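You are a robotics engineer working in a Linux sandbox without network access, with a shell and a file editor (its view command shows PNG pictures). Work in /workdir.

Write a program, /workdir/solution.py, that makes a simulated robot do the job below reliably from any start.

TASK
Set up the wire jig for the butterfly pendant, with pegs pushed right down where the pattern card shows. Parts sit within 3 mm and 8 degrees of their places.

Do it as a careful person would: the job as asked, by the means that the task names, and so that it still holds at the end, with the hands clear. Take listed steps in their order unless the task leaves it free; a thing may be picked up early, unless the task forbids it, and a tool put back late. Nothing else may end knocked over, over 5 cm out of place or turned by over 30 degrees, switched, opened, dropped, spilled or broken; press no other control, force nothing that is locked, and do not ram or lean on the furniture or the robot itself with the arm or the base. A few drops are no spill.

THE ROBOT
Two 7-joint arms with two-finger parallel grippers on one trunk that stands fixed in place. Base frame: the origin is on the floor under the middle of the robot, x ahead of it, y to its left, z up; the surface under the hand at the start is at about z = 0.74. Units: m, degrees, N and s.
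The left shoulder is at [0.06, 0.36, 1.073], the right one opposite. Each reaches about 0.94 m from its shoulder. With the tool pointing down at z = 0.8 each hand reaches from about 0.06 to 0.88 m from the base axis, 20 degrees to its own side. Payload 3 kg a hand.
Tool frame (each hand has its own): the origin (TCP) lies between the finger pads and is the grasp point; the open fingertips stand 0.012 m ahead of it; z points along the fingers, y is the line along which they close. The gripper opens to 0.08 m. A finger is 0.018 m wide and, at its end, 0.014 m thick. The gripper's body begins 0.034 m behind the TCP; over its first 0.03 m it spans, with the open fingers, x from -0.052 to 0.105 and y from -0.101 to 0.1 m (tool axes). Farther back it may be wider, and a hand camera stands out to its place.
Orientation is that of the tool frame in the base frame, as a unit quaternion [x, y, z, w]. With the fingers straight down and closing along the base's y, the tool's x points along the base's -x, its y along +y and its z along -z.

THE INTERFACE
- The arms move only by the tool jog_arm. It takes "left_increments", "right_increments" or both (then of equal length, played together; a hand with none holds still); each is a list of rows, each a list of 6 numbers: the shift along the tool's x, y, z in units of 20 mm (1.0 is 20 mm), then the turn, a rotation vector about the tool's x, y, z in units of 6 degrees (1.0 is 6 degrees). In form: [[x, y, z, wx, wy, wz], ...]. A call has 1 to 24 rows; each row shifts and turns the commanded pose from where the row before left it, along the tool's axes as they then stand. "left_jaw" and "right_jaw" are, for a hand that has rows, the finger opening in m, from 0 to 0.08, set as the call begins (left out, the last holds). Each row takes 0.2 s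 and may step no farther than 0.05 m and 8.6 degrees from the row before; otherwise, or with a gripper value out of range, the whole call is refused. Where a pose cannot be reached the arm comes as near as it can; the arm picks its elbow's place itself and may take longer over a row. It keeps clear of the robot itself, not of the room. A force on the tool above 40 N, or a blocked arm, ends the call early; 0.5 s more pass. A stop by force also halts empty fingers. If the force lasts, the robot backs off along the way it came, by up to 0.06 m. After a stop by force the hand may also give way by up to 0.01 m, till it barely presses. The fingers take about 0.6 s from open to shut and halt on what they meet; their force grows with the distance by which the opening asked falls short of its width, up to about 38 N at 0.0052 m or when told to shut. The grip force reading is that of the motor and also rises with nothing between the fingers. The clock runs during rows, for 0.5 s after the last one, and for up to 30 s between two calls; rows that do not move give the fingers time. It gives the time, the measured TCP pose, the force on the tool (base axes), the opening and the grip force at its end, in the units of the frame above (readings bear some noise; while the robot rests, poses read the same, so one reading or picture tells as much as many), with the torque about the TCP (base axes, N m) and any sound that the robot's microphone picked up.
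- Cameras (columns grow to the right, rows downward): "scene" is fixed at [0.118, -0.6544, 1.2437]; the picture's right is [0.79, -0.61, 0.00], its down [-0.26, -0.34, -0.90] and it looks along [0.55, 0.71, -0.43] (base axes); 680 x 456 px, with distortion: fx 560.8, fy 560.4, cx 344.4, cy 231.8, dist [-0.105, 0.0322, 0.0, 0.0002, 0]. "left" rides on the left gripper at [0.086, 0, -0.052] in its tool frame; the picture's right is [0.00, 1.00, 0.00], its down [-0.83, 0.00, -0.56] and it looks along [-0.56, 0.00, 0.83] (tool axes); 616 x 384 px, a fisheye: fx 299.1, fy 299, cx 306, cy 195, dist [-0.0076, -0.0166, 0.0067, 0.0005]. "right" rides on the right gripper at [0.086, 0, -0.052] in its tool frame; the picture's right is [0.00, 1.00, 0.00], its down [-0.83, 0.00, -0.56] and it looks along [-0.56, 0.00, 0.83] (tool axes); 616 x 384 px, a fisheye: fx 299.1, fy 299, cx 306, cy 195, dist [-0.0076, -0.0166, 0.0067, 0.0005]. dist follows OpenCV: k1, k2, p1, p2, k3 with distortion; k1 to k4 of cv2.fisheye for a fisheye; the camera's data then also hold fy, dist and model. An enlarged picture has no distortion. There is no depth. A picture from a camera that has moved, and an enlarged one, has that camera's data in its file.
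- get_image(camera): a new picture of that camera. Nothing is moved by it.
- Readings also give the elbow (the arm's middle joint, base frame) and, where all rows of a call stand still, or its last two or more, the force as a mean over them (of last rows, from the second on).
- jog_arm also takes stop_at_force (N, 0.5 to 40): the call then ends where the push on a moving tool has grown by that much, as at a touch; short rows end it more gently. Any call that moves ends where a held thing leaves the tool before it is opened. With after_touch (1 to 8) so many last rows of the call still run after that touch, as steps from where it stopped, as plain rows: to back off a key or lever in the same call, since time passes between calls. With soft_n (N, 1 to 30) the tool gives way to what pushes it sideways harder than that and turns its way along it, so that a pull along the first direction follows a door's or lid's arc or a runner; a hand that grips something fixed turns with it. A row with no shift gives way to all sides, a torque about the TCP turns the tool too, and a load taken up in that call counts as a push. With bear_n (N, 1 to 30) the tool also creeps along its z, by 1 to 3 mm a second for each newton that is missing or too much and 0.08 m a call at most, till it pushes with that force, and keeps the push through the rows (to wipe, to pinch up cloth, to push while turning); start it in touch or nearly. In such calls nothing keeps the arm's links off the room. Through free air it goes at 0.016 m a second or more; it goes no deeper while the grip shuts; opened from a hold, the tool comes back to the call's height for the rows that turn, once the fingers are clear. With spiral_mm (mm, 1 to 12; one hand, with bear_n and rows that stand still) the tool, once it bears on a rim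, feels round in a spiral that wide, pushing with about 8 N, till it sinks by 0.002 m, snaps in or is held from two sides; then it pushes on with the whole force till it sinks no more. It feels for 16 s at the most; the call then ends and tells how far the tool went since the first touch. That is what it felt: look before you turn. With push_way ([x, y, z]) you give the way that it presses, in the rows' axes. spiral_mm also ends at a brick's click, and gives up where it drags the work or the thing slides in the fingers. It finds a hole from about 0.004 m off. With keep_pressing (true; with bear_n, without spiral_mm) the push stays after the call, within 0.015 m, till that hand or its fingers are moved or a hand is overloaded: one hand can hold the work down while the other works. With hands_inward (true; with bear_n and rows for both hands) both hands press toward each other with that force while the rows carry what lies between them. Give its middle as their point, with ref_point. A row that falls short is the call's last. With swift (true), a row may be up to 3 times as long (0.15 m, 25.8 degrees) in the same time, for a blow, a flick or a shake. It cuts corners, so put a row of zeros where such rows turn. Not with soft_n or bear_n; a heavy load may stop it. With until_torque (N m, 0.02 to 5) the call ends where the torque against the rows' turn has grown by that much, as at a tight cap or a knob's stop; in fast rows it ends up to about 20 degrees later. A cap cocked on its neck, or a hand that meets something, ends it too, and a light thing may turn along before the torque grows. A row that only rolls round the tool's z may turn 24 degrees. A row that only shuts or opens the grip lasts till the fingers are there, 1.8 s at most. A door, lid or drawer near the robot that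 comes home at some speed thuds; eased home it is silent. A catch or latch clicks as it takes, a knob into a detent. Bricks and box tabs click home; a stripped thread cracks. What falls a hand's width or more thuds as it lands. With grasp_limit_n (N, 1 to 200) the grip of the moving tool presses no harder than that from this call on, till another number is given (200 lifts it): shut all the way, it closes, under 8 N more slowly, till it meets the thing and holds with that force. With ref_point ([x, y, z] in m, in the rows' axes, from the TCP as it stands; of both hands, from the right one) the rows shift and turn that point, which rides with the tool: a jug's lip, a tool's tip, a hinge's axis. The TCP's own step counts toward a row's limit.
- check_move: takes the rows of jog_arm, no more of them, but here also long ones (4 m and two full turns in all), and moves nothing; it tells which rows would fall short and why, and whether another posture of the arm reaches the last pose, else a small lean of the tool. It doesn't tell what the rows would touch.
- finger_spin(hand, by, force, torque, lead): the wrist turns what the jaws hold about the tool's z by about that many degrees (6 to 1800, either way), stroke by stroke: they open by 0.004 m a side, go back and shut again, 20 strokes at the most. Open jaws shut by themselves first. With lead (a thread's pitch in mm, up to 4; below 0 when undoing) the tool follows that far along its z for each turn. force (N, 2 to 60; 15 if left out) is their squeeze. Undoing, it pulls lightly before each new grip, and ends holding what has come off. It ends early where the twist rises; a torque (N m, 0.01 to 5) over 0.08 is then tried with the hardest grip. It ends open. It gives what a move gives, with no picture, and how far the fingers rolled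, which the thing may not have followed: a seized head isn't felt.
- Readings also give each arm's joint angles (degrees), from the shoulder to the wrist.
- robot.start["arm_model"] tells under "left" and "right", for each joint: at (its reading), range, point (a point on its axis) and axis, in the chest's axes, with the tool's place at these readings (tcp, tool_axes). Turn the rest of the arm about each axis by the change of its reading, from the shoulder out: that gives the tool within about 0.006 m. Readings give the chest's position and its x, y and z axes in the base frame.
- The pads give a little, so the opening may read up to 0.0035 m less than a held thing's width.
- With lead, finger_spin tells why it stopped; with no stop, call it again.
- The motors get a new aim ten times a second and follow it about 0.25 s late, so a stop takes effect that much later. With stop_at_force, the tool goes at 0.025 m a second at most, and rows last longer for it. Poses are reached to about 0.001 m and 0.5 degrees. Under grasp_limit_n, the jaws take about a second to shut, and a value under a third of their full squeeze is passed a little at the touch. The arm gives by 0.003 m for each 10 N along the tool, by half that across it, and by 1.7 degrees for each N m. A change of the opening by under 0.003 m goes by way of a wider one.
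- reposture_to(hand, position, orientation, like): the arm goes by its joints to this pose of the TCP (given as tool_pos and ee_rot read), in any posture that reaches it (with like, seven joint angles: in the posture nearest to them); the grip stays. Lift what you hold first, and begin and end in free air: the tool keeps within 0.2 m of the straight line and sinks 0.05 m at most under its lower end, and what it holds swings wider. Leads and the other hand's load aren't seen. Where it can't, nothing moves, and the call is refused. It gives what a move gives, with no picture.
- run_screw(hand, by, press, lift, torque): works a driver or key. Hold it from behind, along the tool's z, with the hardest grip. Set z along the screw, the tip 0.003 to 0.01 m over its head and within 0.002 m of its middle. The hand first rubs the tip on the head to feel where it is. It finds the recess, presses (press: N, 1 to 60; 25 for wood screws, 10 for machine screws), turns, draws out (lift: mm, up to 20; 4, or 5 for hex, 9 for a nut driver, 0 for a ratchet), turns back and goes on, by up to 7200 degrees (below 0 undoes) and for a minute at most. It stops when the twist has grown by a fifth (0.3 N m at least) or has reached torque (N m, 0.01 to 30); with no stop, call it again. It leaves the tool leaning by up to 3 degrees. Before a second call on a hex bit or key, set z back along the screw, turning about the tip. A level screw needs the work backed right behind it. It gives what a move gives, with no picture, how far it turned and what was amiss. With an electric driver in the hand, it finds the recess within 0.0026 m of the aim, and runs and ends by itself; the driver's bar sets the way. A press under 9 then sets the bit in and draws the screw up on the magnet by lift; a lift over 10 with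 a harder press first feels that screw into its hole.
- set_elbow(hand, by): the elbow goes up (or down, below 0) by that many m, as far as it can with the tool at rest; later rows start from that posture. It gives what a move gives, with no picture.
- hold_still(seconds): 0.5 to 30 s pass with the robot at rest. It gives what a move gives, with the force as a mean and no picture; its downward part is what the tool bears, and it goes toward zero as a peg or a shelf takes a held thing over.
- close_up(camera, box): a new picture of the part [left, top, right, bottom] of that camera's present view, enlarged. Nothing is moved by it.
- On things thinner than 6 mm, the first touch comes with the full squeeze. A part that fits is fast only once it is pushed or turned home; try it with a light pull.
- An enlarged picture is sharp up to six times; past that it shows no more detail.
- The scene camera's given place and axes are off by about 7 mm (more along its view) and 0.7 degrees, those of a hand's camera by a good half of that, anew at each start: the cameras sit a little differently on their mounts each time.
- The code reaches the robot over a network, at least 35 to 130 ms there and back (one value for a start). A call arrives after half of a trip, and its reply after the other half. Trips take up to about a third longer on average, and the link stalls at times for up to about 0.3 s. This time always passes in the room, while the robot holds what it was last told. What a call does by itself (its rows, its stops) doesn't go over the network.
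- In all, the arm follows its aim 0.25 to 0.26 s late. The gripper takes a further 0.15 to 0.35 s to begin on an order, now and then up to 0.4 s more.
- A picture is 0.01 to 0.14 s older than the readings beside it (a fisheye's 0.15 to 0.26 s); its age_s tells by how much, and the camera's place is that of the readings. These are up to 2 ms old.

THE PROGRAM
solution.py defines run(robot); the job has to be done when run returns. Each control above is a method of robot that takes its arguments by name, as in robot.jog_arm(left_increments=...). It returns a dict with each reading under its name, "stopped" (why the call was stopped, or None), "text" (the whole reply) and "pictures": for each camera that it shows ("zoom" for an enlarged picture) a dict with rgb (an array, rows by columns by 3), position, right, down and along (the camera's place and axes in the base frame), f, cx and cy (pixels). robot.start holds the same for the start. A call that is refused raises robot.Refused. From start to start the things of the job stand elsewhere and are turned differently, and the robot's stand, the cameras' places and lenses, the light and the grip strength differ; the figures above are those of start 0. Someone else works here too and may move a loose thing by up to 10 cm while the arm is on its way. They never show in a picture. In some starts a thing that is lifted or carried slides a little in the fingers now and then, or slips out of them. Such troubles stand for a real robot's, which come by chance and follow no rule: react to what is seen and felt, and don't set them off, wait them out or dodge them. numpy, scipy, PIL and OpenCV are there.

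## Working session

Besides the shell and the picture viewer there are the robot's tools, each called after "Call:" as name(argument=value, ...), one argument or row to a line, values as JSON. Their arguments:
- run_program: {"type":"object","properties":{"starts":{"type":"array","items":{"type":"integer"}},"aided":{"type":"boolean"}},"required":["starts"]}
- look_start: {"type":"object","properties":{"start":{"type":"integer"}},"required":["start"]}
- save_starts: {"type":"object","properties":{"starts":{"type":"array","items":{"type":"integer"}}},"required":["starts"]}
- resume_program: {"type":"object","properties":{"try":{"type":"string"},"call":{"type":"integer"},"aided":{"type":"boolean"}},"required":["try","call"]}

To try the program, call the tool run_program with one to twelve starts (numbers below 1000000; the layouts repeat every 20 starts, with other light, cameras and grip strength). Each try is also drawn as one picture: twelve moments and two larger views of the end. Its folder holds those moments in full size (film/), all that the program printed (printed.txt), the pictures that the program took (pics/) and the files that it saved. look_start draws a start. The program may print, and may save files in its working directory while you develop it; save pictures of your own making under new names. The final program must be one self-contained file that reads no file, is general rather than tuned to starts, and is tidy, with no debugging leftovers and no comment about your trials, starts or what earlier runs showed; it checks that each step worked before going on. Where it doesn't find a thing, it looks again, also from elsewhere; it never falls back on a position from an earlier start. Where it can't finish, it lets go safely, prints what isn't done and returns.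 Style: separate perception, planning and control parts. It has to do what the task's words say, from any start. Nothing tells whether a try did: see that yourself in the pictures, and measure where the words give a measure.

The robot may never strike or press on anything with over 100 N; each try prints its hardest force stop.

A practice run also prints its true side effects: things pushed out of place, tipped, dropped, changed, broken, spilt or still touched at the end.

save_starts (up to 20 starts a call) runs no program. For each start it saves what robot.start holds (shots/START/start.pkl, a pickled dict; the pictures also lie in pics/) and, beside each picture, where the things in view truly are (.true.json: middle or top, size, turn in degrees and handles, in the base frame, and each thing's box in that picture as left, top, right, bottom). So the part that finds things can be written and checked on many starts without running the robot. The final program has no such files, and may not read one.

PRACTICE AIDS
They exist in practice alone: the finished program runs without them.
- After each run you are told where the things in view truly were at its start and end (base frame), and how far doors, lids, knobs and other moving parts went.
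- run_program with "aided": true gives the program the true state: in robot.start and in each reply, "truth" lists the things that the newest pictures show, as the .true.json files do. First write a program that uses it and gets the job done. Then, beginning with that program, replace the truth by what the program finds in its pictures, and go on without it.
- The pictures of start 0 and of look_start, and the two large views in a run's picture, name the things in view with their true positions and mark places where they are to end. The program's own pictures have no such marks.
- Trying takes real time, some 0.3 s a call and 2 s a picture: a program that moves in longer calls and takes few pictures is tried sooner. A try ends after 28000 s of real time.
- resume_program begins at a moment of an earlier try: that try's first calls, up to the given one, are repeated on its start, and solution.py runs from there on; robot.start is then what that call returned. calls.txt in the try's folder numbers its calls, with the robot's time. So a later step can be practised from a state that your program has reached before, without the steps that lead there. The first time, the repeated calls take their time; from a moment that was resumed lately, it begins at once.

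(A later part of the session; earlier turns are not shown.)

Call:
run_program(
  starts=[10,11,12,13,14,15,16,17,18,19],
  aided=true,
)

```text
start 10: the program ran to its end; ended at 64 s after 51 calls; force stops 0; side effects: none; picture: runs/009_start10/film.png
truly, at the start (base frame, m): wire jig plate middle [0.567, -0.027, 0.748], turned -24.0 degrees; blue jig peg middle [0.604, 0.326, 0.755], turned -152.0 degrees; gold jig peg middle [0.672, 0.306, 0.755], turned 59.0 degrees; red jig peg middle [0.67, 0.19, 0.761], turned 90.0 degrees; black jig peg middle [0.797, 0.227, 0.746], turned 56.0 degrees; black jig peg middle [0.757, 0.183, 0.746], turned 100.0 degrees; black jig peg middle [0.72, -0.437, 0.746], turned -77.0 degrees; red jig peg middle [0.639, -0.23, 0.761], turned 95.0 degrees; blue jig peg middle [0.643, -0.278, 0.761], turned 95.0 degrees; red jig peg middle [0.647, -0.326, 0.761], turned 95.0 degrees; black jig peg middle [0.742, -0.218, 0.746], turned -85.0 degrees; gold jig peg middle [0.778, -0.289, 0.755], turned 61.0 degrees; green jig peg middle [0.592, -0.234, 0.761], turned 95.0 degrees; dark peg block middle [0.643, -0.278, 0.749], turned -85.0 degrees; green jig peg middle [0.622, 0.142, 0.761], turned 90.0 degrees; green jig peg middle [0.67, 0.142, 0.761], turned 90.0 degrees
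truly, at the end (base frame, m): wire jig plate middle [0.567, -0.027, 0.748], turned -24.0 degrees; blue jig peg middle [0.604, 0.326, 0.755], turned -152.0 degrees; gold jig peg middle [0.672, 0.306, 0.755], turned 59.0 degrees; red jig peg middle [0.67, 0.19, 0.761], turned 90.0 degrees; black jig peg middle [0.797, 0.227, 0.746], turned 56.0 degrees; black jig peg middle [0.757, 0.183, 0.746], turned 100.0 degrees; black jig peg middle [0.72, -0.437, 0.746], turned -77.0 degrees; red jig peg middle [0.639, -0.23, 0.761], turned 95.0 degrees; blue jig peg middle [0.643, -0.278, 0.761], turned 95.0 degrees; red jig peg middle [0.647, -0.326, 0.761], turned 95.0 degrees; black jig peg middle [0.742, -0.218, 0.746], turned -85.0 degrees; gold jig peg middle [0.778, -0.289, 0.755], turned 61.0 degrees; green jig peg middle [0.592, -0.234, 0.761], turned 95.0 degrees; dark peg block middle [0.643, -0.278, 0.749], turned -85.0 degrees; green jig peg middle [0.622, 0.142, 0.761], turned 90.0 degrees; pale peg block middle [0.67, 0.19, 0.749], turned -90.0 degrees

start 11: the program ran to its end; ended at 64 s after 51 calls; force stops 0; side effects: none; picture: runs/009_start11/film.png
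truly, at the start (base frame, m): wire jig plate middle [0.555, 0.08, 0.748], turned -172.0 degrees; blue jig peg middle [0.651, 0.474, 0.755], turned -113.0 degrees; gold jig peg middle [0.556, 0.307, 0.755], turned -174.0 degrees; red jig peg middle [0.66, 0.292, 0.761], turned 91.0 degrees; black jig peg middle [0.786, 0.369, 0.746], turned 58.0 degrees; black jig peg middle [0.753, 0.106, 0.746], turned -76.0 degrees; black jig peg middle [0.507, -0.179, 0.746], turned -150.0 degrees; red jig peg middle [0.635, -0.068, 0.755], turned -168.0 degrees; blue jig peg middle [0.67, -0.19, 0.761], turned 90.0 degrees; red jig peg middle [0.67, -0.238, 0.761], turned 90.0 degrees; black jig peg middle [0.773, -0.148, 0.746], turned 85.0 degrees; gold jig peg middle [0.746, -0.287, 0.755], turned 129.0 degrees; green jig peg middle [0.622, -0.142, 0.761], turned 90.0 degrees; dark peg block middle [0.67, -0.19, 0.749], turned -90.0 degrees; green jig peg middle [0.613, 0.243, 0.761], turned 91.0 degrees; green jig peg middle [0.661, 0.244, 0.761], turned 91.0 degrees
truly, at the end (base frame, m): wire jig plate middle [0.555, 0.08, 0.748], turned -172.0 degrees; blue jig peg middle [0.651, 0.474, 0.755], turned -113.0 degrees; gold jig peg middle [0.556, 0.307, 0.755], turned -174.0 degrees; red jig peg middle [0.66, 0.292, 0.761], turned 91.0 degrees; black jig peg middle [0.786, 0.369, 0.746], turned 58.0 degrees; black jig peg middle [0.753, 0.106, 0.746], turned -76.0 degrees; black jig peg middle [0.507, -0.179, 0.746], turned -150.0 degrees; red jig peg middle [0.635, -0.068, 0.755], turned -168.0 degrees; blue jig peg middle [0.67, -0.19, 0.761], turned 90.0 degrees; red jig peg middle [0.67, -0.238, 0.761], turned 90.0 degrees; black jig peg middle [0.773, -0.148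, 0.746], turned 85.0 degrees; gold jig peg middle [0.746, -0.287, 0.755], turned 129.0 degrees; green jig peg middle [0.613, 0.243, 0.761], turned 91.0 degrees; pale peg block middle [0.66, 0.292, 0.749], turned -89.0 degrees; green jig peg middle [0.661, 0.244, 0.761], turned 91.0 degrees; green jig peg middle [0.622, -0.142, 0.761], turned 90.0 degrees

start 12: the program ran to its end; ended at 64 s after 51 calls; force stops 0; side effects: none; picture: runs/009_start12/film.png
truly, at the start (base frame, m): wire jig plate middle [0.558, 0.056, 0.748], turned -157.0 degrees; blue jig peg middle [0.658, 0.42, 0.755], turned -121.0 degrees; gold jig peg middle [0.737, 0.452, 0.755], turned -89.0 degrees; red jig peg middle [0.67, 0.29, 0.761], turned 90.0 degrees; black jig peg middle [0.775, 0.385, 0.746], turned -106.0 degrees; black jig peg middle [0.759, 0.116, 0.746], turned 0.0 degrees; black jig peg middle [0.622, -0.238, 0.761], turned 90.0 degrees; red jig peg middle [0.728, -0.007, 0.755], turned 99.0 degrees; blue jig peg middle [0.67, -0.19, 0.761], turned 90.0 degrees; red jig peg middle [0.67, -0.238, 0.761], turned 90.0 degrees; black jig peg middle [0.718, -0.142, 0.761], turned 90.0 degrees; gold jig peg middle [0.794, -0.187, 0.755], turned 90.0 degrees; green jig peg middle [0.622, 0.242, 0.761], turned 90.0 degrees; green jig peg middle [0.67, 0.242, 0.761], turned 90.0 degrees; green jig peg middle [0.622, -0.142, 0.761], turned 90.0 degrees; pale peg block middle [0.67, 0.29, 0.749], turned -90.0 degrees
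truly, at the end (base frame, m): wire jig plate middle [0.558, 0.056, 0.748], turned -157.0 degrees; blue jig peg middle [0.658, 0.42, 0.755], turned -121.0 degrees; gold jig peg middle [0.737, 0.452, 0.755], turned -89.0 degrees; red jig peg middle [0.67, 0.29, 0.761], turned 90.0 degrees; black jig peg middle [0.775, 0.385, 0.746], turned -106.0 degrees; black jig peg middle [0.759, 0.116, 0.746], turned 0.0 degrees; black jig peg middle [0.622, -0.238, 0.761], turned 90.0 degrees; red jig peg middle [0.728, -0.007, 0.755], turned 99.0 degrees; blue jig peg middle [0.67, -0.19, 0.761], turned 90.0 degrees; red jig peg middle [0.67, -0.238, 0.761], turned 90.0 degrees; black jig peg middle [0.718, -0.142, 0.761], turned 90.0 degrees; gold jig peg middle [0.794, -0.187, 0.755], turned 90.0 degrees; green jig peg middle [0.622, 0.242, 0.761], turned 90.0 degrees; pale peg block middle [0.67, 0.29, 0.749], turned -90.0 degrees; green jig peg middle [0.67, 0.242, 0.761], turned 90.0 degrees; green jig peg middle [0.622, -0.142, 0.761], turned 90.0 degrees

start 13: the program ran to its end; ended at 62 s after 51 calls; force stops 0; side effects: none; picture: runs/009_start13/film.png
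truly, at the start (base frame, m): wire jig plate middle [0.531, 0.149, 0.748], turned 89.0 degrees; blue jig peg middle [0.533, 0.341, 0.755], turned -6.0 degrees; gold jig peg middle [0.67, 0.388, 0.761], turned 90.0 degrees; red jig peg middle [0.67, 0.34, 0.761], turned 90.0 degrees; black jig peg middle [0.796, 0.371, 0.746], turned -64.0 degrees; black jig peg middle [0.71, 0.187, 0.746], turned 124.0 degrees; black jig peg middle [0.545, -0.059, 0.746], turned 33.0 degrees; red jig peg middle [0.67, -0.092, 0.761], turned 90.0 degrees; blue jig peg middle [0.67, -0.14, 0.761], turned 90.0 degrees; red jig peg middle [0.529, -0.213, 0.755], turned -152.0 degrees; black jig peg middle [0.718, -0.092, 0.761], turned 90.0 degrees; gold jig peg middle [0.757, -0.262, 0.755], turned -63.0 degrees; dark peg block middle [0.67, -0.14, 0.749], turned -90.0 degrees; green jig peg middle [0.622, -0.092, 0.761], turned 90.0 degrees; green jig peg middle [0.622, 0.292, 0.761], turned 90.0 degrees; green jig peg middle [0.67, 0.292, 0.761], turned 90.0 degrees
truly, at the end (base frame, m): wire jig plate middle [0.531, 0.149, 0.748], turned 89.0 degrees; blue jig peg middle [0.533, 0.341, 0.755], turned -6.0 degrees; gold jig peg middle [0.67, 0.388, 0.761], turned 90.0 degrees; red jig peg middle [0.67, 0.34, 0.761], turned 90.0 degrees; black jig peg middle [0.796, 0.371, 0.746], turned -64.0 degrees; black jig peg middle [0.71, 0.187, 0.746], turned 124.0 degrees; black jig peg middle [0.545, -0.059, 0.746], turned 33.0 degrees; red jig peg middle [0.67, -0.092, 0.761], turned 90.0 degrees; blue jig peg middle [0.67, -0.14, 0.761], turned 90.0 degrees; red jig peg middle [0.529, -0.213, 0.755], turned -152.0 degrees; black jig peg middle [0.718, -0.092, 0.761], turned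 90.0 degrees; gold jig peg middle [0.757, -0.262, 0.755], turned -63.0 degrees; green jig peg middle [0.622, 0.292, 0.761], turned 90.0 degrees; pale peg block middle [0.67, 0.34, 0.749], turned -90.0 degrees; green jig peg middle [0.67, 0.292, 0.761], turned 90.0 degrees; dark peg block middle [0.67, -0.14, 0.749], turned -90.0 degrees

start 14: the program ran to its end; ended at 63 s after 51 calls; force stops 0; side effects: none; picture: runs/009_start14/film.png
truly, at the start (base frame, m): wire jig plate middle [0.596, 0.007, 0.748], turned -8.0 degrees; blue jig peg middle [0.635, 0.276, 0.761], turned 77.0 degrees; gold jig peg middle [0.585, 0.338, 0.755], turned 58.0 degrees; red jig peg middle [0.671, 0.218, 0.761], turned 77.0 degrees; black jig peg middle [0.728, 0.255, 0.761], turned 77.0 degrees; black jig peg middle [0.766, 0.173, 0.746], turned -11.0 degrees; black jig peg middle [0.571, -0.227, 0.746], turned 132.0 degrees; red jig peg middle [0.683, -0.205, 0.761], turned 91.0 degrees; blue jig peg middle [0.684, -0.253, 0.761], turned 91.0 degrees; red jig peg middle [0.685, -0.301, 0.761], turned 91.0 degrees; black jig peg middle [0.734, -0.142, 0.746], turned 82.0 degrees; gold jig peg middle [0.681, -0.403, 0.755], turned 127.0 degrees; green jig peg middle [0.613, 0.182, 0.761], turned 77.0 degrees; green jig peg middle [0.66, 0.171, 0.761], turned 77.0 degrees; pale peg block middle [0.671, 0.218, 0.749], turned -103.0 degrees; green jig peg middle [0.635, -0.206, 0.761], turned 91.0 degrees
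truly, at the end (base frame, m): wire jig plate middle [0.596, 0.007, 0.748], turned -8.0 degrees; blue jig peg middle [0.635, 0.276, 0.761], turned 77.0 degrees; gold jig peg middle [0.585, 0.338, 0.755], turned 58.0 degrees; red jig peg middle [0.671, 0.218, 0.761], turned 77.0 degrees; black jig peg middle [0.728, 0.255, 0.761], turned 77.0 degrees; black jig peg middle [0.766, 0.173, 0.746], turned -11.0 degrees; black jig peg middle [0.571, -0.227, 0.746], turned 132.0 degrees; red jig peg middle [0.683, -0.205, 0.761], turned 91.0 degrees; blue jig peg middle [0.684, -0.253, 0.761], turned 91.0 degrees; red jig peg middle [0.685, -0.301, 0.761], turned 91.0 degrees; black jig peg middle [0.734, -0.142, 0.746], turned 82.0 degrees; gold jig peg middle [0.681, -0.403, 0.755], turned 127.0 degrees; green jig peg middle [0.635, -0.206, 0.761], turned 91.0 degrees; green jig peg middle [0.613, 0.182, 0.761], turned 77.0 degrees; dark peg block middle [0.684, -0.253, 0.749], turned -89.0 degrees; pale peg block middle [0.671, 0.218, 0.749], turned -103.0 degrees

start 15: the program ran to its end; ended at 62 s after 51 calls; force stops 0; side effects: none; picture: runs/009_start15/film.png
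truly, at the start (base frame, m): wire jig plate middle [0.608, 0.106, 0.748], turned 163.0 degrees; blue jig peg middle [0.709, 0.444, 0.755], turned 86.0 degrees; gold jig peg middle [0.824, 0.355, 0.755], turned -71.0 degrees; red jig peg middle [0.713, 0.338, 0.761], turned 88.0 degrees; black jig peg middle [0.762, 0.384, 0.761], turned 88.0 degrees; black jig peg middle [0.77, 0.163, 0.746], turned -22.0 degrees; black jig peg middle [0.65, -0.214, 0.761], turned 95.0 degrees; red jig peg middle [0.804, -0.041, 0.755], turned -44.0 degrees; blue jig peg middle [0.694, -0.162, 0.761], turned 95.0 degrees; red jig peg middle [0.703, -0.263, 0.748], turned -174.0 degrees; black jig peg middle [0.793, -0.107, 0.746], turned 97.0 degrees; gold jig peg middle [0.746, -0.206, 0.761], turned 95.0 degrees; green jig peg middle [0.663, 0.291, 0.761], turned 88.0 degrees; green jig peg middle [0.711, 0.29, 0.761], turned 88.0 degrees; pale peg block middle [0.713, 0.338, 0.749], turned -92.0 degrees; green jig peg middle [0.642, -0.118, 0.761], turned 95.0 degrees
truly, at the end (base frame, m): wire jig plate middle [0.608, 0.106, 0.748], turned 163.0 degrees; blue jig peg middle [0.709, 0.444, 0.755], turned 86.0 degrees; gold jig peg middle [0.824, 0.355, 0.755], turned -71.0 degrees; red jig peg middle [0.713, 0.338, 0.761], turned 88.0 degrees; black jig peg middle [0.762, 0.384, 0.761], turned 88.0 degrees; black jig peg middle [0.77, 0.163, 0.746], turned -22.0 degrees; black jig peg middle [0.65, -0.214, 0.761], turned 95.0 degrees; red jig peg middle [0.804, -0.041, 0.755], turned -44.0 degrees; blue jig peg middle [0.694, -0.162, 0.761], turned 95.0 degrees; red jig peg middle [0.703, -0.263, 0.748], turned -174.0 degrees; black jig peg middle [0.793, -0.107,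 0.746], turned 97.0 degrees; gold jig peg middle [0.746, -0.206, 0.761], turned 95.0 degrees; green jig peg middle [0.663, 0.291, 0.761], turned 88.0 degrees; pale peg block middle [0.713, 0.338, 0.749], turned -92.0 degrees; green jig peg middle [0.711, 0.29, 0.761], turned 88.0 degrees; green jig peg middle [0.642, -0.118, 0.761], turned 95.0 degrees

start 16: the program ran to its end; ended at 64 s after 51 calls; force stops 0; side effects: none; picture: runs/009_start16/film.png
truly, at the start (base frame, m): wire jig plate middle [0.599, 0.095, 0.748], turned 36.0 degrees; blue jig peg middle [0.593, 0.276, 0.755], turned -40.0 degrees; gold jig peg middle [0.702, 0.475, 0.755], turned 16.0 degrees; red jig peg middle [0.708, 0.325, 0.761], turned 89.0 degrees; black jig peg middle [0.789, 0.364, 0.746], turned -179.0 degrees; black jig peg middle [0.785, 0.249, 0.746], turned 112.0 degrees; black jig peg middle [0.681, -0.222, 0.746], turned -69.0 degrees; red jig peg middle [0.72, -0.092, 0.761], turned 90.0 degrees; blue jig peg middle [0.72, -0.14, 0.761], turned 90.0 degrees; red jig peg middle [0.766, -0.269, 0.755], turned -93.0 degrees; black jig peg middle [0.782, -0.032, 0.746], turned 12.0 degrees; gold jig peg middle [0.823, -0.179, 0.752], turned 91.0 degrees; green jig peg middle [0.659, 0.278, 0.761], turned 89.0 degrees; green jig peg middle [0.707, 0.277, 0.761], turned 89.0 degrees; pale peg block middle [0.708, 0.325, 0.749], turned -91.0 degrees; green jig peg middle [0.672, -0.092, 0.761], turned 90.0 degrees
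truly, at the end (base frame, m): wire jig plate middle [0.599, 0.095, 0.748], turned 36.0 degrees; blue jig peg middle [0.593, 0.276, 0.755], turned -40.0 degrees; gold jig peg middle [0.702, 0.475, 0.755], turned 16.0 degrees; red jig peg middle [0.708, 0.325, 0.761], turned 89.0 degrees; black jig peg middle [0.785, 0.249, 0.746], turned 112.0 degrees; black jig peg middle [0.681, -0.222, 0.746], turned -69.0 degrees; red jig peg middle [0.72, -0.092, 0.761], turned 90.0 degrees; blue jig peg middle [0.72, -0.14, 0.761], turned 90.0 degrees; red jig peg middle [0.766, -0.269, 0.755], turned -93.0 degrees; black jig peg middle [0.782, -0.032, 0.746], turned 12.0 degrees; gold jig peg middle [0.823, -0.179, 0.752], turned 91.0 degrees; green jig peg middle [0.659, 0.278, 0.761], turned 89.0 degrees; pale peg block middle [0.708, 0.325, 0.749], turned -91.0 degrees; green jig peg middle [0.707, 0.277, 0.761], turned 89.0 degrees

start 17: the program ran to its end; ended at 64 s after 51 calls; force stops 0; side effects: none; picture: runs/009_start17/film.png
truly, at the start (base frame, m): wire jig plate middle [0.676, -0.035, 0.748], turned 86.0 degrees; blue jig peg middle [0.723, 0.303, 0.755], turned 154.0 degrees; gold jig peg middle [0.776, 0.368, 0.755], turned -132.0 degrees; red jig peg middle [0.704, 0.169, 0.761], turned 90.0 degrees; black jig peg middle [0.828, 0.215, 0.746], turned 87.0 degrees; black jig peg middle [0.752, 0.121, 0.761], turned 90.0 degrees; black jig peg middle [0.588, -0.424, 0.746], turned 15.0 degrees; red jig peg middle [0.678, -0.187, 0.755], turned 151.0 degrees; blue jig peg middle [0.694, -0.318, 0.761], turned 102.0 degrees; red jig peg middle [0.704, -0.365, 0.761], turned 102.0 degrees; black jig peg middle [0.752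, -0.209, 0.746], turned 93.0 degrees; gold jig peg middle [0.816, -0.299, 0.755], turned 83.0 degrees; green jig peg middle [0.656, 0.121, 0.761], turned 90.0 degrees; green jig peg middle [0.637, -0.281, 0.761], turned 102.0 degrees; green jig peg middle [0.704, 0.121, 0.761], turned 90.0 degrees; dark peg block middle [0.694, -0.318, 0.749], turned -78.0 degrees
truly, at the end (base frame, m): wire jig plate middle [0.676, -0.035, 0.748], turned 86.0 degrees; blue jig peg middle [0.723, 0.303, 0.755], turned 154.0 degrees; gold jig peg middle [0.776, 0.368, 0.755], turned -132.0 degrees; red jig peg middle [0.704, 0.169, 0.761], turned 90.0 degrees; black jig peg middle [0.828, 0.215, 0.746], turned 87.0 degrees; black jig peg middle [0.752, 0.121, 0.761], turned 90.0 degrees; black jig peg middle [0.588, -0.424, 0.746], turned 15.0 degrees; red jig peg middle [0.678, -0.187, 0.755], turned 151.0 degrees; blue jig peg middle [0.694, -0.318, 0.761], turned 102.0 degrees; red jig peg middle [0.704, -0.365, 0.761], turned 102.0 degrees; black jig peg middle [0.752, -0.209, 0.746], turned 93.0 degrees; gold jig peg middle [0.816, -0.299, 0.755], turned 83.0 degrees; green jig peg middle [0.637, -0.281, 0.761], turned 102.0 degrees; dark peg block middle [0.694, -0.318, 0.749], turned -78.0 degrees; green jig peg middle [0.656, 0.121, 0.761], turned 90.0 degrees; pale peg block middle [0.704, 0.169, 0.749], turned -90.0 degrees

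start 18: the program ran to its end; ended at 60 s after 51 calls; force stops 0; side effects: none; picture: runs/009_start18/film.png
truly, at the start (base frame, m): wire jig plate middle [0.627, 0.123, 0.748], turned -4.0 degrees; blue jig peg middle [0.619, 0.331, 0.755], turned -91.0 degrees; gold jig peg middle [0.788, 0.437, 0.755], turned 46.0 degrees; red jig peg middle [0.786, 0.337, 0.761], turned 91.0 degrees; black jig peg middle [0.833, 0.386, 0.761], turned 91.0 degrees; black jig peg middle [0.806, 0.149, 0.746], turned 95.0 degrees; black jig peg middle [0.668, -0.138, 0.746], turned -38.0 degrees; red jig peg middle [0.779, 0.054, 0.755], turned 106.0 degrees; blue jig peg middle [0.779, -0.142, 0.761], turned 92.0 degrees; red jig peg middle [0.858, -0.25, 0.755], turned -10.0 degrees; black jig peg middle [0.804, -0.008, 0.746], turned 5.0 degrees; gold jig peg middle [0.837, -0.292, 0.755], turned -159.0 degrees; green jig peg middle [0.74, 0.287, 0.761], turned 91.0 degrees; green jig peg middle [0.729, -0.096, 0.761], turned 92.0 degrees; green jig peg middle [0.788, 0.289, 0.761], turned 91.0 degrees; dark peg block middle [0.779, -0.142, 0.749], turned -88.0 degrees
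truly, at the end (base frame, m): wire jig plate middle [0.627, 0.123, 0.748], turned -4.0 degrees; blue jig peg middle [0.619, 0.331, 0.755], turned -91.0 degrees; gold jig peg middle [0.788, 0.437, 0.755], turned 46.0 degrees; red jig peg middle [0.786, 0.337, 0.761], turned 91.0 degrees; black jig peg middle [0.833, 0.386, 0.761], turned 91.0 degrees; black jig peg middle [0.806, 0.149, 0.746], turned 95.0 degrees; black jig peg middle [0.668, -0.138, 0.746], turned -38.0 degrees; red jig peg middle [0.779, 0.054, 0.755], turned 106.0 degrees; blue jig peg middle [0.779, -0.142, 0.761], turned 92.0 degrees; red jig peg middle [0.858, -0.25, 0.755], turned -10.0 degrees; black jig peg middle [0.804, -0.008, 0.746], turned 5.0 degrees; gold jig peg middle [0.837, -0.292, 0.755], turned -159.0 degrees; green jig peg middle [0.74, 0.287, 0.761], turned 91.0 degrees; pale peg block middle [0.786, 0.337, 0.749], turned -89.0 degrees; green jig peg middle [0.788, 0.289, 0.761], turned 91.0 degrees

start 19: the program ran to its end; ended at 63 s after 51 calls; force stops 0; side effects: none; picture: runs/009_start19/film.png
truly, at the start (base frame, m): wire jig plate middle [0.698, 0.095, 0.748], turned 95.0 degrees; blue jig peg middle [0.763, 0.445, 0.755], turned 50.0 degrees; gold jig peg middle [0.744, 0.49, 0.755], turned 23.0 degrees; red jig peg middle [0.72, 0.34, 0.761], turned 90.0 degrees; black jig peg middle [0.768, 0.388, 0.761], turned 90.0 degrees; black jig peg middle [0.742, 0.232, 0.746], turned -105.0 degrees; black jig peg middle [0.601, -0.231, 0.746], turned 170.0 degrees; red jig peg middle [0.72, -0.092, 0.761], turned 90.0 degrees; blue jig peg middle [0.72, -0.14, 0.761], turned 90.0 degrees; red jig peg middle [0.695, -0.268, 0.755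], turned -38.0 degrees; black jig peg middle [0.798, -0.041, 0.746], turned -49.0 degrees; gold jig peg middle [0.824, -0.176, 0.752], turned 90.0 degrees; green jig peg middle [0.672, -0.092, 0.761], turned 90.0 degrees; dark peg block middle [0.72, -0.14, 0.749], turned -90.0 degrees; green jig peg middle [0.672, 0.292, 0.761], turned 90.0 degrees; green jig peg middle [0.72, 0.292, 0.761], turned 90.0 degrees
truly, at the end (base frame, m): wire jig plate middle [0.698, 0.095, 0.748], turned 95.0 degrees; blue jig peg middle [0.763, 0.445, 0.755], turned 50.0 degrees; gold jig peg middle [0.744, 0.49, 0.755], turned 23.0 degrees; red jig peg middle [0.72, 0.34, 0.761], turned 90.0 degrees; black jig peg middle [0.768, 0.388, 0.761], turned 90.0 degrees; black jig peg middle [0.742, 0.232, 0.746], turned -105.0 degrees; black jig peg middle [0.601, -0.231, 0.746], turned 170.0 degrees; red jig peg middle [0.72, -0.092, 0.761], turned 90.0 degrees; blue jig peg middle [0.72, -0.14, 0.761], turned 90.0 degrees; red jig peg middle [0.695, -0.268, 0.755], turned -38.0 degrees; black jig peg middle [0.798, -0.041, 0.746], turned -49.0 degrees; gold jig peg middle [0.824, -0.176, 0.752], turned 90.0 degrees; green jig peg middle [0.672, 0.292, 0.761], turned 90.0 degrees; pale peg block middle [0.72, 0.34, 0.749], turned -90.0 degrees; green jig peg middle [0.72, 0.292, 0.761], turned 90.0 degrees
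```

```bash
cd /workdir && ls -la . src dev && cat src/10_head.py src/20_camera.py src/30_plate.py
```

```text
.:
total 56
drwxr-xr-x  8 agent agent  4096 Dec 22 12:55 .
drwxr-xr-x 22 root  root   4096 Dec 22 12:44 ..
drwxr-xr-x  2 agent agent  4096 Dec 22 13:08 dev
drwxr-xr-x  2 agent agent  4096 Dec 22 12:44 pics
drwxr-xr-x 28 agent agent  4096 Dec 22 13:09 runs
drwxr-xr-x 22 agent agent  4096 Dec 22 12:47 shots
-rw-r--r--  1 agent agent 21400 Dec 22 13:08 solution.py
drwxr-xr-x  2 agent agent  4096 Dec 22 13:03 src
drwxr-xr-x  3 agent agent  4096 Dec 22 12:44 start0

dev:
total 8324
drwxr-xr-x 2 agent agent    4096 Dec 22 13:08 .
drwxr-xr-x 8 agent agent    4096 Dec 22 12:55 ..
-rw-r--r-- 1 agent agent    2476 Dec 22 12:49 base0.py
-rw-r--r-- 1 agent agent    1643 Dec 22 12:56 base1.py
-rw-r--r-- 1 agent agent    1276 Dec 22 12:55 cal.py
-rw-r--r-- 1 agent agent    1537 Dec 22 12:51 geo.py
-rw-r--r-- 1 agent agent     453 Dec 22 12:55 lib.py
-rw-r--r-- 1 agent agent     622 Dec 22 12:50 m.py
-rw-r--r-- 1 agent agent     337 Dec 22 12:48 mont.py
-rw-r--r-- 1 agent agent     762 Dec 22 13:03 rec.py
-rw-r--r-- 1 agent agent 2667572 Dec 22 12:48 scenes_a.png
-rw-r--r-- 1 agent agent 2655369 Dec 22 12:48 scenes_b.png
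-rw-r--r-- 1 agent agent     845 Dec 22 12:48 survey.py
-rw-r--r-- 1 agent agent   25353 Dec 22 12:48 survey.txt
-rw-r--r-- 1 agent agent 2161692 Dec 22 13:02 v1.png
-rw-r--r-- 1 agent agent  950736 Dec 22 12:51 v2.png

src:
total 36
drwxr-xr-x 2 agent agent 4096 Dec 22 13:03 .
drwxr-xr-x 8 agent agent 4096 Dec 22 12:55 ..
-rw-r--r-- 1 agent agent 1909 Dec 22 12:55 10_head.py
-rw-r--r-- 1 agent agent 3311 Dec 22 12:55 20_camera.py
-rw-r--r-- 1 agent agent 8542 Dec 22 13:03 30_plate.py
-rw-r--r-- 1 agent agent 2780 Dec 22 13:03 60_plan.py
-rw-r--r-- 1 agent agent 2615 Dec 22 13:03 70_control.py
"""Set up a wire jig: read the pattern card and push the pegs into the plate."""
import itertools
from dataclasses import dataclass, field

import cv2
import numpy as np
from scipy import ndimage
from scipy.optimize import least_squares, minimize
from scipy.spatial import cKDTree
from scipy.spatial.transform import Rotation

# Dimensions of the kit, in metres.
TABLE_Z = 0.74
PITCH = 0.018
COLUMNS, ROWS = 9, 7
PLATE_SIZE = np.array([0.200, 0.164, 0.016])
BLOCK_SIZE = np.array([0.144, 0.144, 0.018])
HOLE_RADIUS = 0.0026
HEAD_LENGTH, PIN_LENGTH, PIN_RADIUS = 0.018, 0.012, 0.0024
HEAD_RADIUS = {"gold": 0.012, "blue": 0.0095, "green": 0.0085, "red": 0.008, "black": 0.0065}

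UP = np.array([0.0, 0.0, 1.0])
TOOL_DOWN = np.diag([-1.0, 1.0, -1.0])
SIDE = {"left": 1.0, "right": -1.0}


def rot(axis, degrees):
    return Rotation.from_euler(axis, degrees, degrees=True).as_matrix()


def unit(vector):
    return vector / np.linalg.norm(vector, axis=-1, keepdims=True)


def wrap(degrees):
    return (degrees + 180.0) % 360.0 - 180.0


def heading(vector):
    return np.degrees(np.arctan2(vector[1], vector[0]))


def angle_between(a, b):
    return np.degrees(np.arccos(np.clip(unit(a) @ unit(b), -1.0, 1.0)))


@dataclass
class Pose:
    """A rigid frame: origin p, and axes as the columns of R."""
    p: np.ndarray
    R: np.ndarray

    def __matmul__(self, other):
        return Pose(self.p + self.R @ other.p, self.R @ other.R)

    def inverse(self):
        return Pose(-self.R.T @ self.p, self.R.T)

    def to_world(self, points):
        return np.asarray(points) @ self.R.T + self.p

    def to_local(self, points):
        return (np.asarray(points) - self.p) @ self.R

    def shifted(self, offset):
        return Pose(self.p + offset, self.R)

    @staticmethod
    def from_vector(vector):
        return Pose(np.array(vector[:3], float), Rotation.from_rotvec(vector[3:6]).as_matrix())


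# ----------------------------------------------------------------------------
# Perception: cameras
# ----------------------------------------------------------------------------

class View:
    """A picture together with the model of the camera that took it."""

    def __init__(self, picture, correction=None):
        self.rgb = np.ascontiguousarray(picture["rgb"], dtype=np.uint8)
        self.size = np.array(self.rgb.shape[1::-1])
        self.focal = np.array([picture["f"], picture.get("fy", picture["f"])], float)
        self.centre = np.array([picture["cx"], picture["cy"]], float)
        self.model = picture.get("model")
        self.dist = picture.get("dist")
        axes = np.column_stack([picture["right"], picture["down"], picture["along"]])
        self.stated = Pose(np.array(picture["position"], float), Rotation.from_matrix(axes).as_matrix())
        self.pose = self.stated if correction is None else self.stated @ correction

    def _bend(self, angle):
        """Distance from the optical centre, in focal lengths, of a ray at this angle."""
        k = self.dist
        if self.model == "fisheye":
            a2 = angle ** 2
            return angle * (1 + a2 * (k[0] + a2 * (k[1] + a2 * (k[2] + a2 * k[3]))))
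        radius = np.tan(np.minimum(angle, 1.5))
        if self.model == "radial":
            return radius * (1 + k[0] * radius ** 2 + k[1] * radius ** 4)
        return radius

    def project_local(self, local):
        across = np.maximum(np.hypot(local[..., 0], local[..., 1]), 1e-12)
        scale = self._bend(np.arctan2(across, local[..., 2])) / across
        return local[..., :2] * scale[..., None] * self.focal + self.centre

    def project(self, points):
        return self.project_local(self.pose.to_local(points))

    def rays(self, pixels):
        flat = (np.asarray(pixels, float) - self.centre) / self.focal
        radius = np.maximum(np.linalg.norm(flat, axis=-1, keepdims=True), 1e-12)
        angles = np.linspace(0.0, 1.4, 1400)
        angle = np.interp(radius, self._bend(angles), angles)
        return np.concatenate([flat / radius * np.sin(angle), np.cos(angle)], axis=-1) @ self.pose.R.T

    def on_level(self, pixels, height):
        """Where the rays of these pixels meet a level plane."""
        rays = self.rays(pixels)
        return self.pose.p + rays * (height - self.pose.p[2]) / np.minimum(rays[..., 2:], -1e-3)

    def contains(self, pixels, margin=0):
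        return np.all((pixels >= margin) & (pixels <= self.size - 1 - margin), axis=-1)

    def rectified(self, frame, half_size, step):
        """The picture as seen square-on in the x-y plane of a frame, with y running up."""
        xs = np.arange(-half_size[0], half_size[0] + step / 2, step)
        ys = np.arange(half_size[1], -half_size[1] - step / 2, -step)
        x, y = np.meshgrid(xs, ys)
        points = frame.to_world(np.dstack([x, y, np.zeros_like(x)]))
        return sample(self.rgb, self.project(points)), points


def sample(image, pixels):
    """Image values at sub-pixel places, given as a 2-D array of pixel pairs."""
    pixels = np.clip(pixels, -1e4, 1e4).astype(np.float32)
    return cv2.remap(image, pixels, None, cv2.INTER_LINEAR, borderMode=cv2.BORDER_REPLICATE)


def grey_of(rgb):
    return rgb.astype(np.float32).mean(axis=-1)


# ----------------------------------------------------------------------------
# Perception: the plate, and the hand cameras' calibration on its holes
# ----------------------------------------------------------------------------

ALL_CELLS = np.array(list(itertools.product(range(COLUMNS), range(ROWS))))


def cell_offsets(cells, pitch=PITCH):
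    """Places of (column, row) cells in a frame at the grid's middle; row A is at +y."""
    cells = np.asarray(cells, float)
    x = (cells[..., 0] - (COLUMNS - 1) / 2) * pitch
    y = ((ROWS - 1) / 2 - cells[..., 1]) * pitch
    return np.stack([x, y, np.zeros_like(x)], axis=-1)


def cell_name(cell):
    return f"{'ABCDEFG'[cell[1]]}{cell[0] + 1}"


def dark_spots(view, near, reach):
    """Hole-sized dark spots on an even ground, in the level plane through a point."""
    step = 0.0007
    flat, points = view.rectified(Pose(near, np.eye(3)), (reach, reach), step)
    grey = cv2.GaussianBlur(grey_of(flat), (0, 0), 0.0009 / step) + 4.0
    ring = np.array([np.roll(grey, (round(0.0055 / step * np.sin(a)), round(0.0055 / step * np.cos(a))), (0, 1))
                     for a in np.arange(8) * np.pi / 4])
    depth = 1 - grey / ring.min(axis=0)
    peaks = (depth > 0.2) & (grey == ndimage.minimum_filter(grey, 7)) & (ring.min(axis=0) > 0.6 * ring.max(axis=0))
    labels, count = ndimage.label(ndimage.binary_dilation(peaks, iterations=2))
    return np.array([points[labels == k].mean(axis=0) for k in range(1, count + 1)]).reshape(-1, 3)


def grow_lattice(spots, seed, step_x, step_y):
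    """Integer coordinates of the spots that lie on the lattice through a seed spot."""
    index = (spots - seed) @ np.linalg.inv(np.array([step_x, step_y]))
    for reach in (1, 2, 4, 8, 8):
        nearest = np.round(index)
        on_grid = (np.abs(index - nearest).max(axis=1) < 0.17) & (np.abs(nearest).max(axis=1) <= reach)
        if on_grid.sum() < 5:
            return None
        if reach <= 2:
            padded = np.column_stack([spots, np.ones(len(spots))])
            index = padded @ np.linalg.lstsq(padded[on_grid], nearest[on_grid], rcond=None)[0]
        else:
            homography = cv2.findHomography(spots[on_grid], nearest[on_grid])[0]
            if homography is None:
                return None
            index = cv2.perspectiveTransform(spots[None], homography)[0]
    return np.flatnonzero(on_grid), nearest[on_grid].astype(int)


def full_grid(members, index):
    """Cells of lattice members that span the whole grid, else None; half a turn stays open."""
    for turned in (index, index[:, ::-1] * [1, -1]):
        best = None
        for origin in itertools.product(np.unique(turned[:, 0]), np.unique(turned[:, 1])):
            inside = np.all((turned >= origin) & (turned < np.add(origin, (COLUMNS, ROWS))), axis=1)
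            if best is None or inside.sum() > best[0].sum():
                best = inside, turned[inside] - origin
        inside, cells = best
        borders = [(cells[:, 0] == 0), (cells[:, 0] == COLUMNS - 1), (cells[:, 1] == 0), (cells[:, 1] == ROWS - 1)]
        if inside.sum() >= 25 and (~inside).sum() <= 3 and min(b.sum() for b in borders) >= 2:
            return members[inside], cells
    return None


def level_fit(cells, points):
    """The level frame that carries these cells to these points."""
    local = cell_offsets(cells)
    a, b = local - local.mean(axis=0), points - points.mean(axis=0)
    yaw = np.degrees(np.arctan2(np.sum(a[:, 0] * b[:, 1] - a[:, 1] * b[:, 0]), np.sum(a[:, :2] * b[:, :2])))
    return Pose(points.mean(axis=0) - rot("z", yaw) @ local.mean(axis=0), rot("z", yaw))


def hole_rim_centre(view, grey, point):
    """Middle of the circular rim round a dark spot, or None if the rim is not a hole's."""
    angles = np.arange(24) * np.pi / 12
    spokes = np.column_stack([np.cos(angles), np.sin(angles), np.zeros(24)])
    radii = np.linspace(0.0, 0.0052, 53)
    for _ in range(2):
        pixels = view.project(point + spokes[:, None] * radii[:, None])
        if not view.contains(pixels).all():
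            return None
        profile = sample(grey, pixels)
        if profile[:, :8].mean() > 0.8 * np.percentile(profile[:, -6:], 10):
            return None
        slope = np.maximum(np.gradient(profile, axis=1), 0)[:, 12:44] ** 4 + 1e-9
        rim = (slope @ radii[12:44]) / slope.sum(axis=1)
        design = np.column_stack([spokes[:, :2], np.ones(24)])
        fit = np.linalg.lstsq(design, rim, rcond=None)[0]
        point = point + [fit[0], fit[1], 0.0]
    is_round = np.std(rim - design @ fit) < 0.0003 and abs(fit[2] - HOLE_RADIUS) < 0.0008
    return point if is_round else None


def glyph(character, size=24):
    canvas = np.zeros((120, 120), np.uint8)
    cv2.putText(canvas, character, (20, 95), cv2.FONT_HERSHEY_SIMPLEX, 3.0, 255, 12)
    x, y, w, h = cv2.boundingRect(canvas)
    side = int(h * 1.5)
    patch = cv2.getRectSubPix(canvas, (side, side), (x + w / 2, y + h / 2))
    return cv2.GaussianBlur(cv2.resize(patch, (size, size), interpolation=cv2.INTER_AREA), (0, 0), 1.0)


def label_score(view, cells, pixels):
    """How well the print round the grid reads as 1 to 9 and A to G for this numbering."""
    points = view.on_level(pixels, TABLE_Z + PLATE_SIZE[2])
    homography = cv2.findHomography(cells.astype(float), points[:, :2])[0]
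    labels = [(str(c + 1), (c, r)) for c in range(COLUMNS) for r in (-0.93, ROWS - 0.07)]
    labels += [("ABCDEFG"[r], (c, r)) for r in range(ROWS) for c in (-0.93, COLUMNS - 0.07)]
    offsets = np.dstack(np.meshgrid(*[(np.arange(30) - 14.5) / 24] * 2))
    grey = grey_of(view.rgb)
    scores = []
    for character, place in labels:
        flat = cv2.perspectiveTransform(offsets + place, homography)
        patch = view.project(np.dstack([flat, np.full((30, 30), points[0, 2])]))
        if view.contains(patch).all():
            match = cv2.matchTemplate(sample(grey, patch), glyph(character).astype(np.float32), cv2.TM_CCOEFF_NORMED)
            scores.append(match.max())
    return np.mean(scores) if scores else 0.0


def find_holes(view, near, reach):
    """The plate's holes in a view, as (cells, pixels) numbered by the printed labels, or None."""
    spots = dark_spots(view, near, reach)
    if len(spots) < 25:
        return None
    flat = spots[:, :2].copy()
    gaps, neighbours = cKDTree(flat).query(flat, 5)
    for seed in np.argsort(np.abs(gaps[:, 1:] - PITCH).sum(axis=1))[:8]:
        step = flat[neighbours[seed, 1]] - flat[seed]
        lattice = grow_lattice(flat, flat[seed], step, np.array([step[1], -step[0]]))
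        grid = lattice and full_grid(*lattice)
        if grid and abs(np.linalg.norm(step) / PITCH - 1) < 0.25:
            break
    else:
        return None
    members, cells = grid
    options = [cells, [COLUMNS - 1, ROWS - 1] - cells]
    scores = [label_score(view, option, view.project(spots[members])) for option in options]
    if abs(scores[0] - scores[1]) < 0.08:
        return None
    return refine_holes(view, options[int(np.argmax(scores))], spots[members])


def refine_holes(view, cells, points):
    grey = grey_of(view.rgb)
    rims = [hole_rim_centre(view, grey, point) for point in points]
    good = [k for k, rim in enumerate(rims) if rim is not None]
    if len(good) < 8:
        return None
    return cells[good], view.project(np.array([rims[k] for k in good]))


def fit_plate(sightings, mounts=()):
    """Plate frame from (hand, view, cells, pixels) sightings.

    The camera mounts of the hands named in `mounts` are fitted along with it.
    Returns the frame, those mounts' corrections and each sighting's error in pixels.
    """
    _, view, cells, pixels = sightings[-1]
    guess = level_fit(cells, view.on_level(pixels, TABLE_Z + PLATE_SIZE[2]))

    def unpack(x):
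        corrections = {hand: Pose.from_vector(x[4 + 6 * k:]) for k, hand in enumerate(mounts)}
        return Pose(guess.p + x[:3], guess.R @ rot("z", np.degrees(x[3]))), corrections

    def errors(x):
        plate, corrections = unpack(x)
        for hand, view, cells, pixels in sightings:
            camera = view.stated @ corrections[hand] if hand in corrections else view.pose
            yield (view.project_local(camera.to_local(plate.to_world(cell_offsets(cells)))) - pixels).ravel()

    def residuals(x):
        return np.concatenate([*errors(x), [x[2] / 0.0005], x[4:] / 0.01])

    x = least_squares(residuals, np.zeros(4 + 6 * len(mounts)), x_scale=0.001, loss="soft_l1").x
    return (*unpack(x), [np.sqrt(np.mean(e ** 2)) for e in errors(x)])
```

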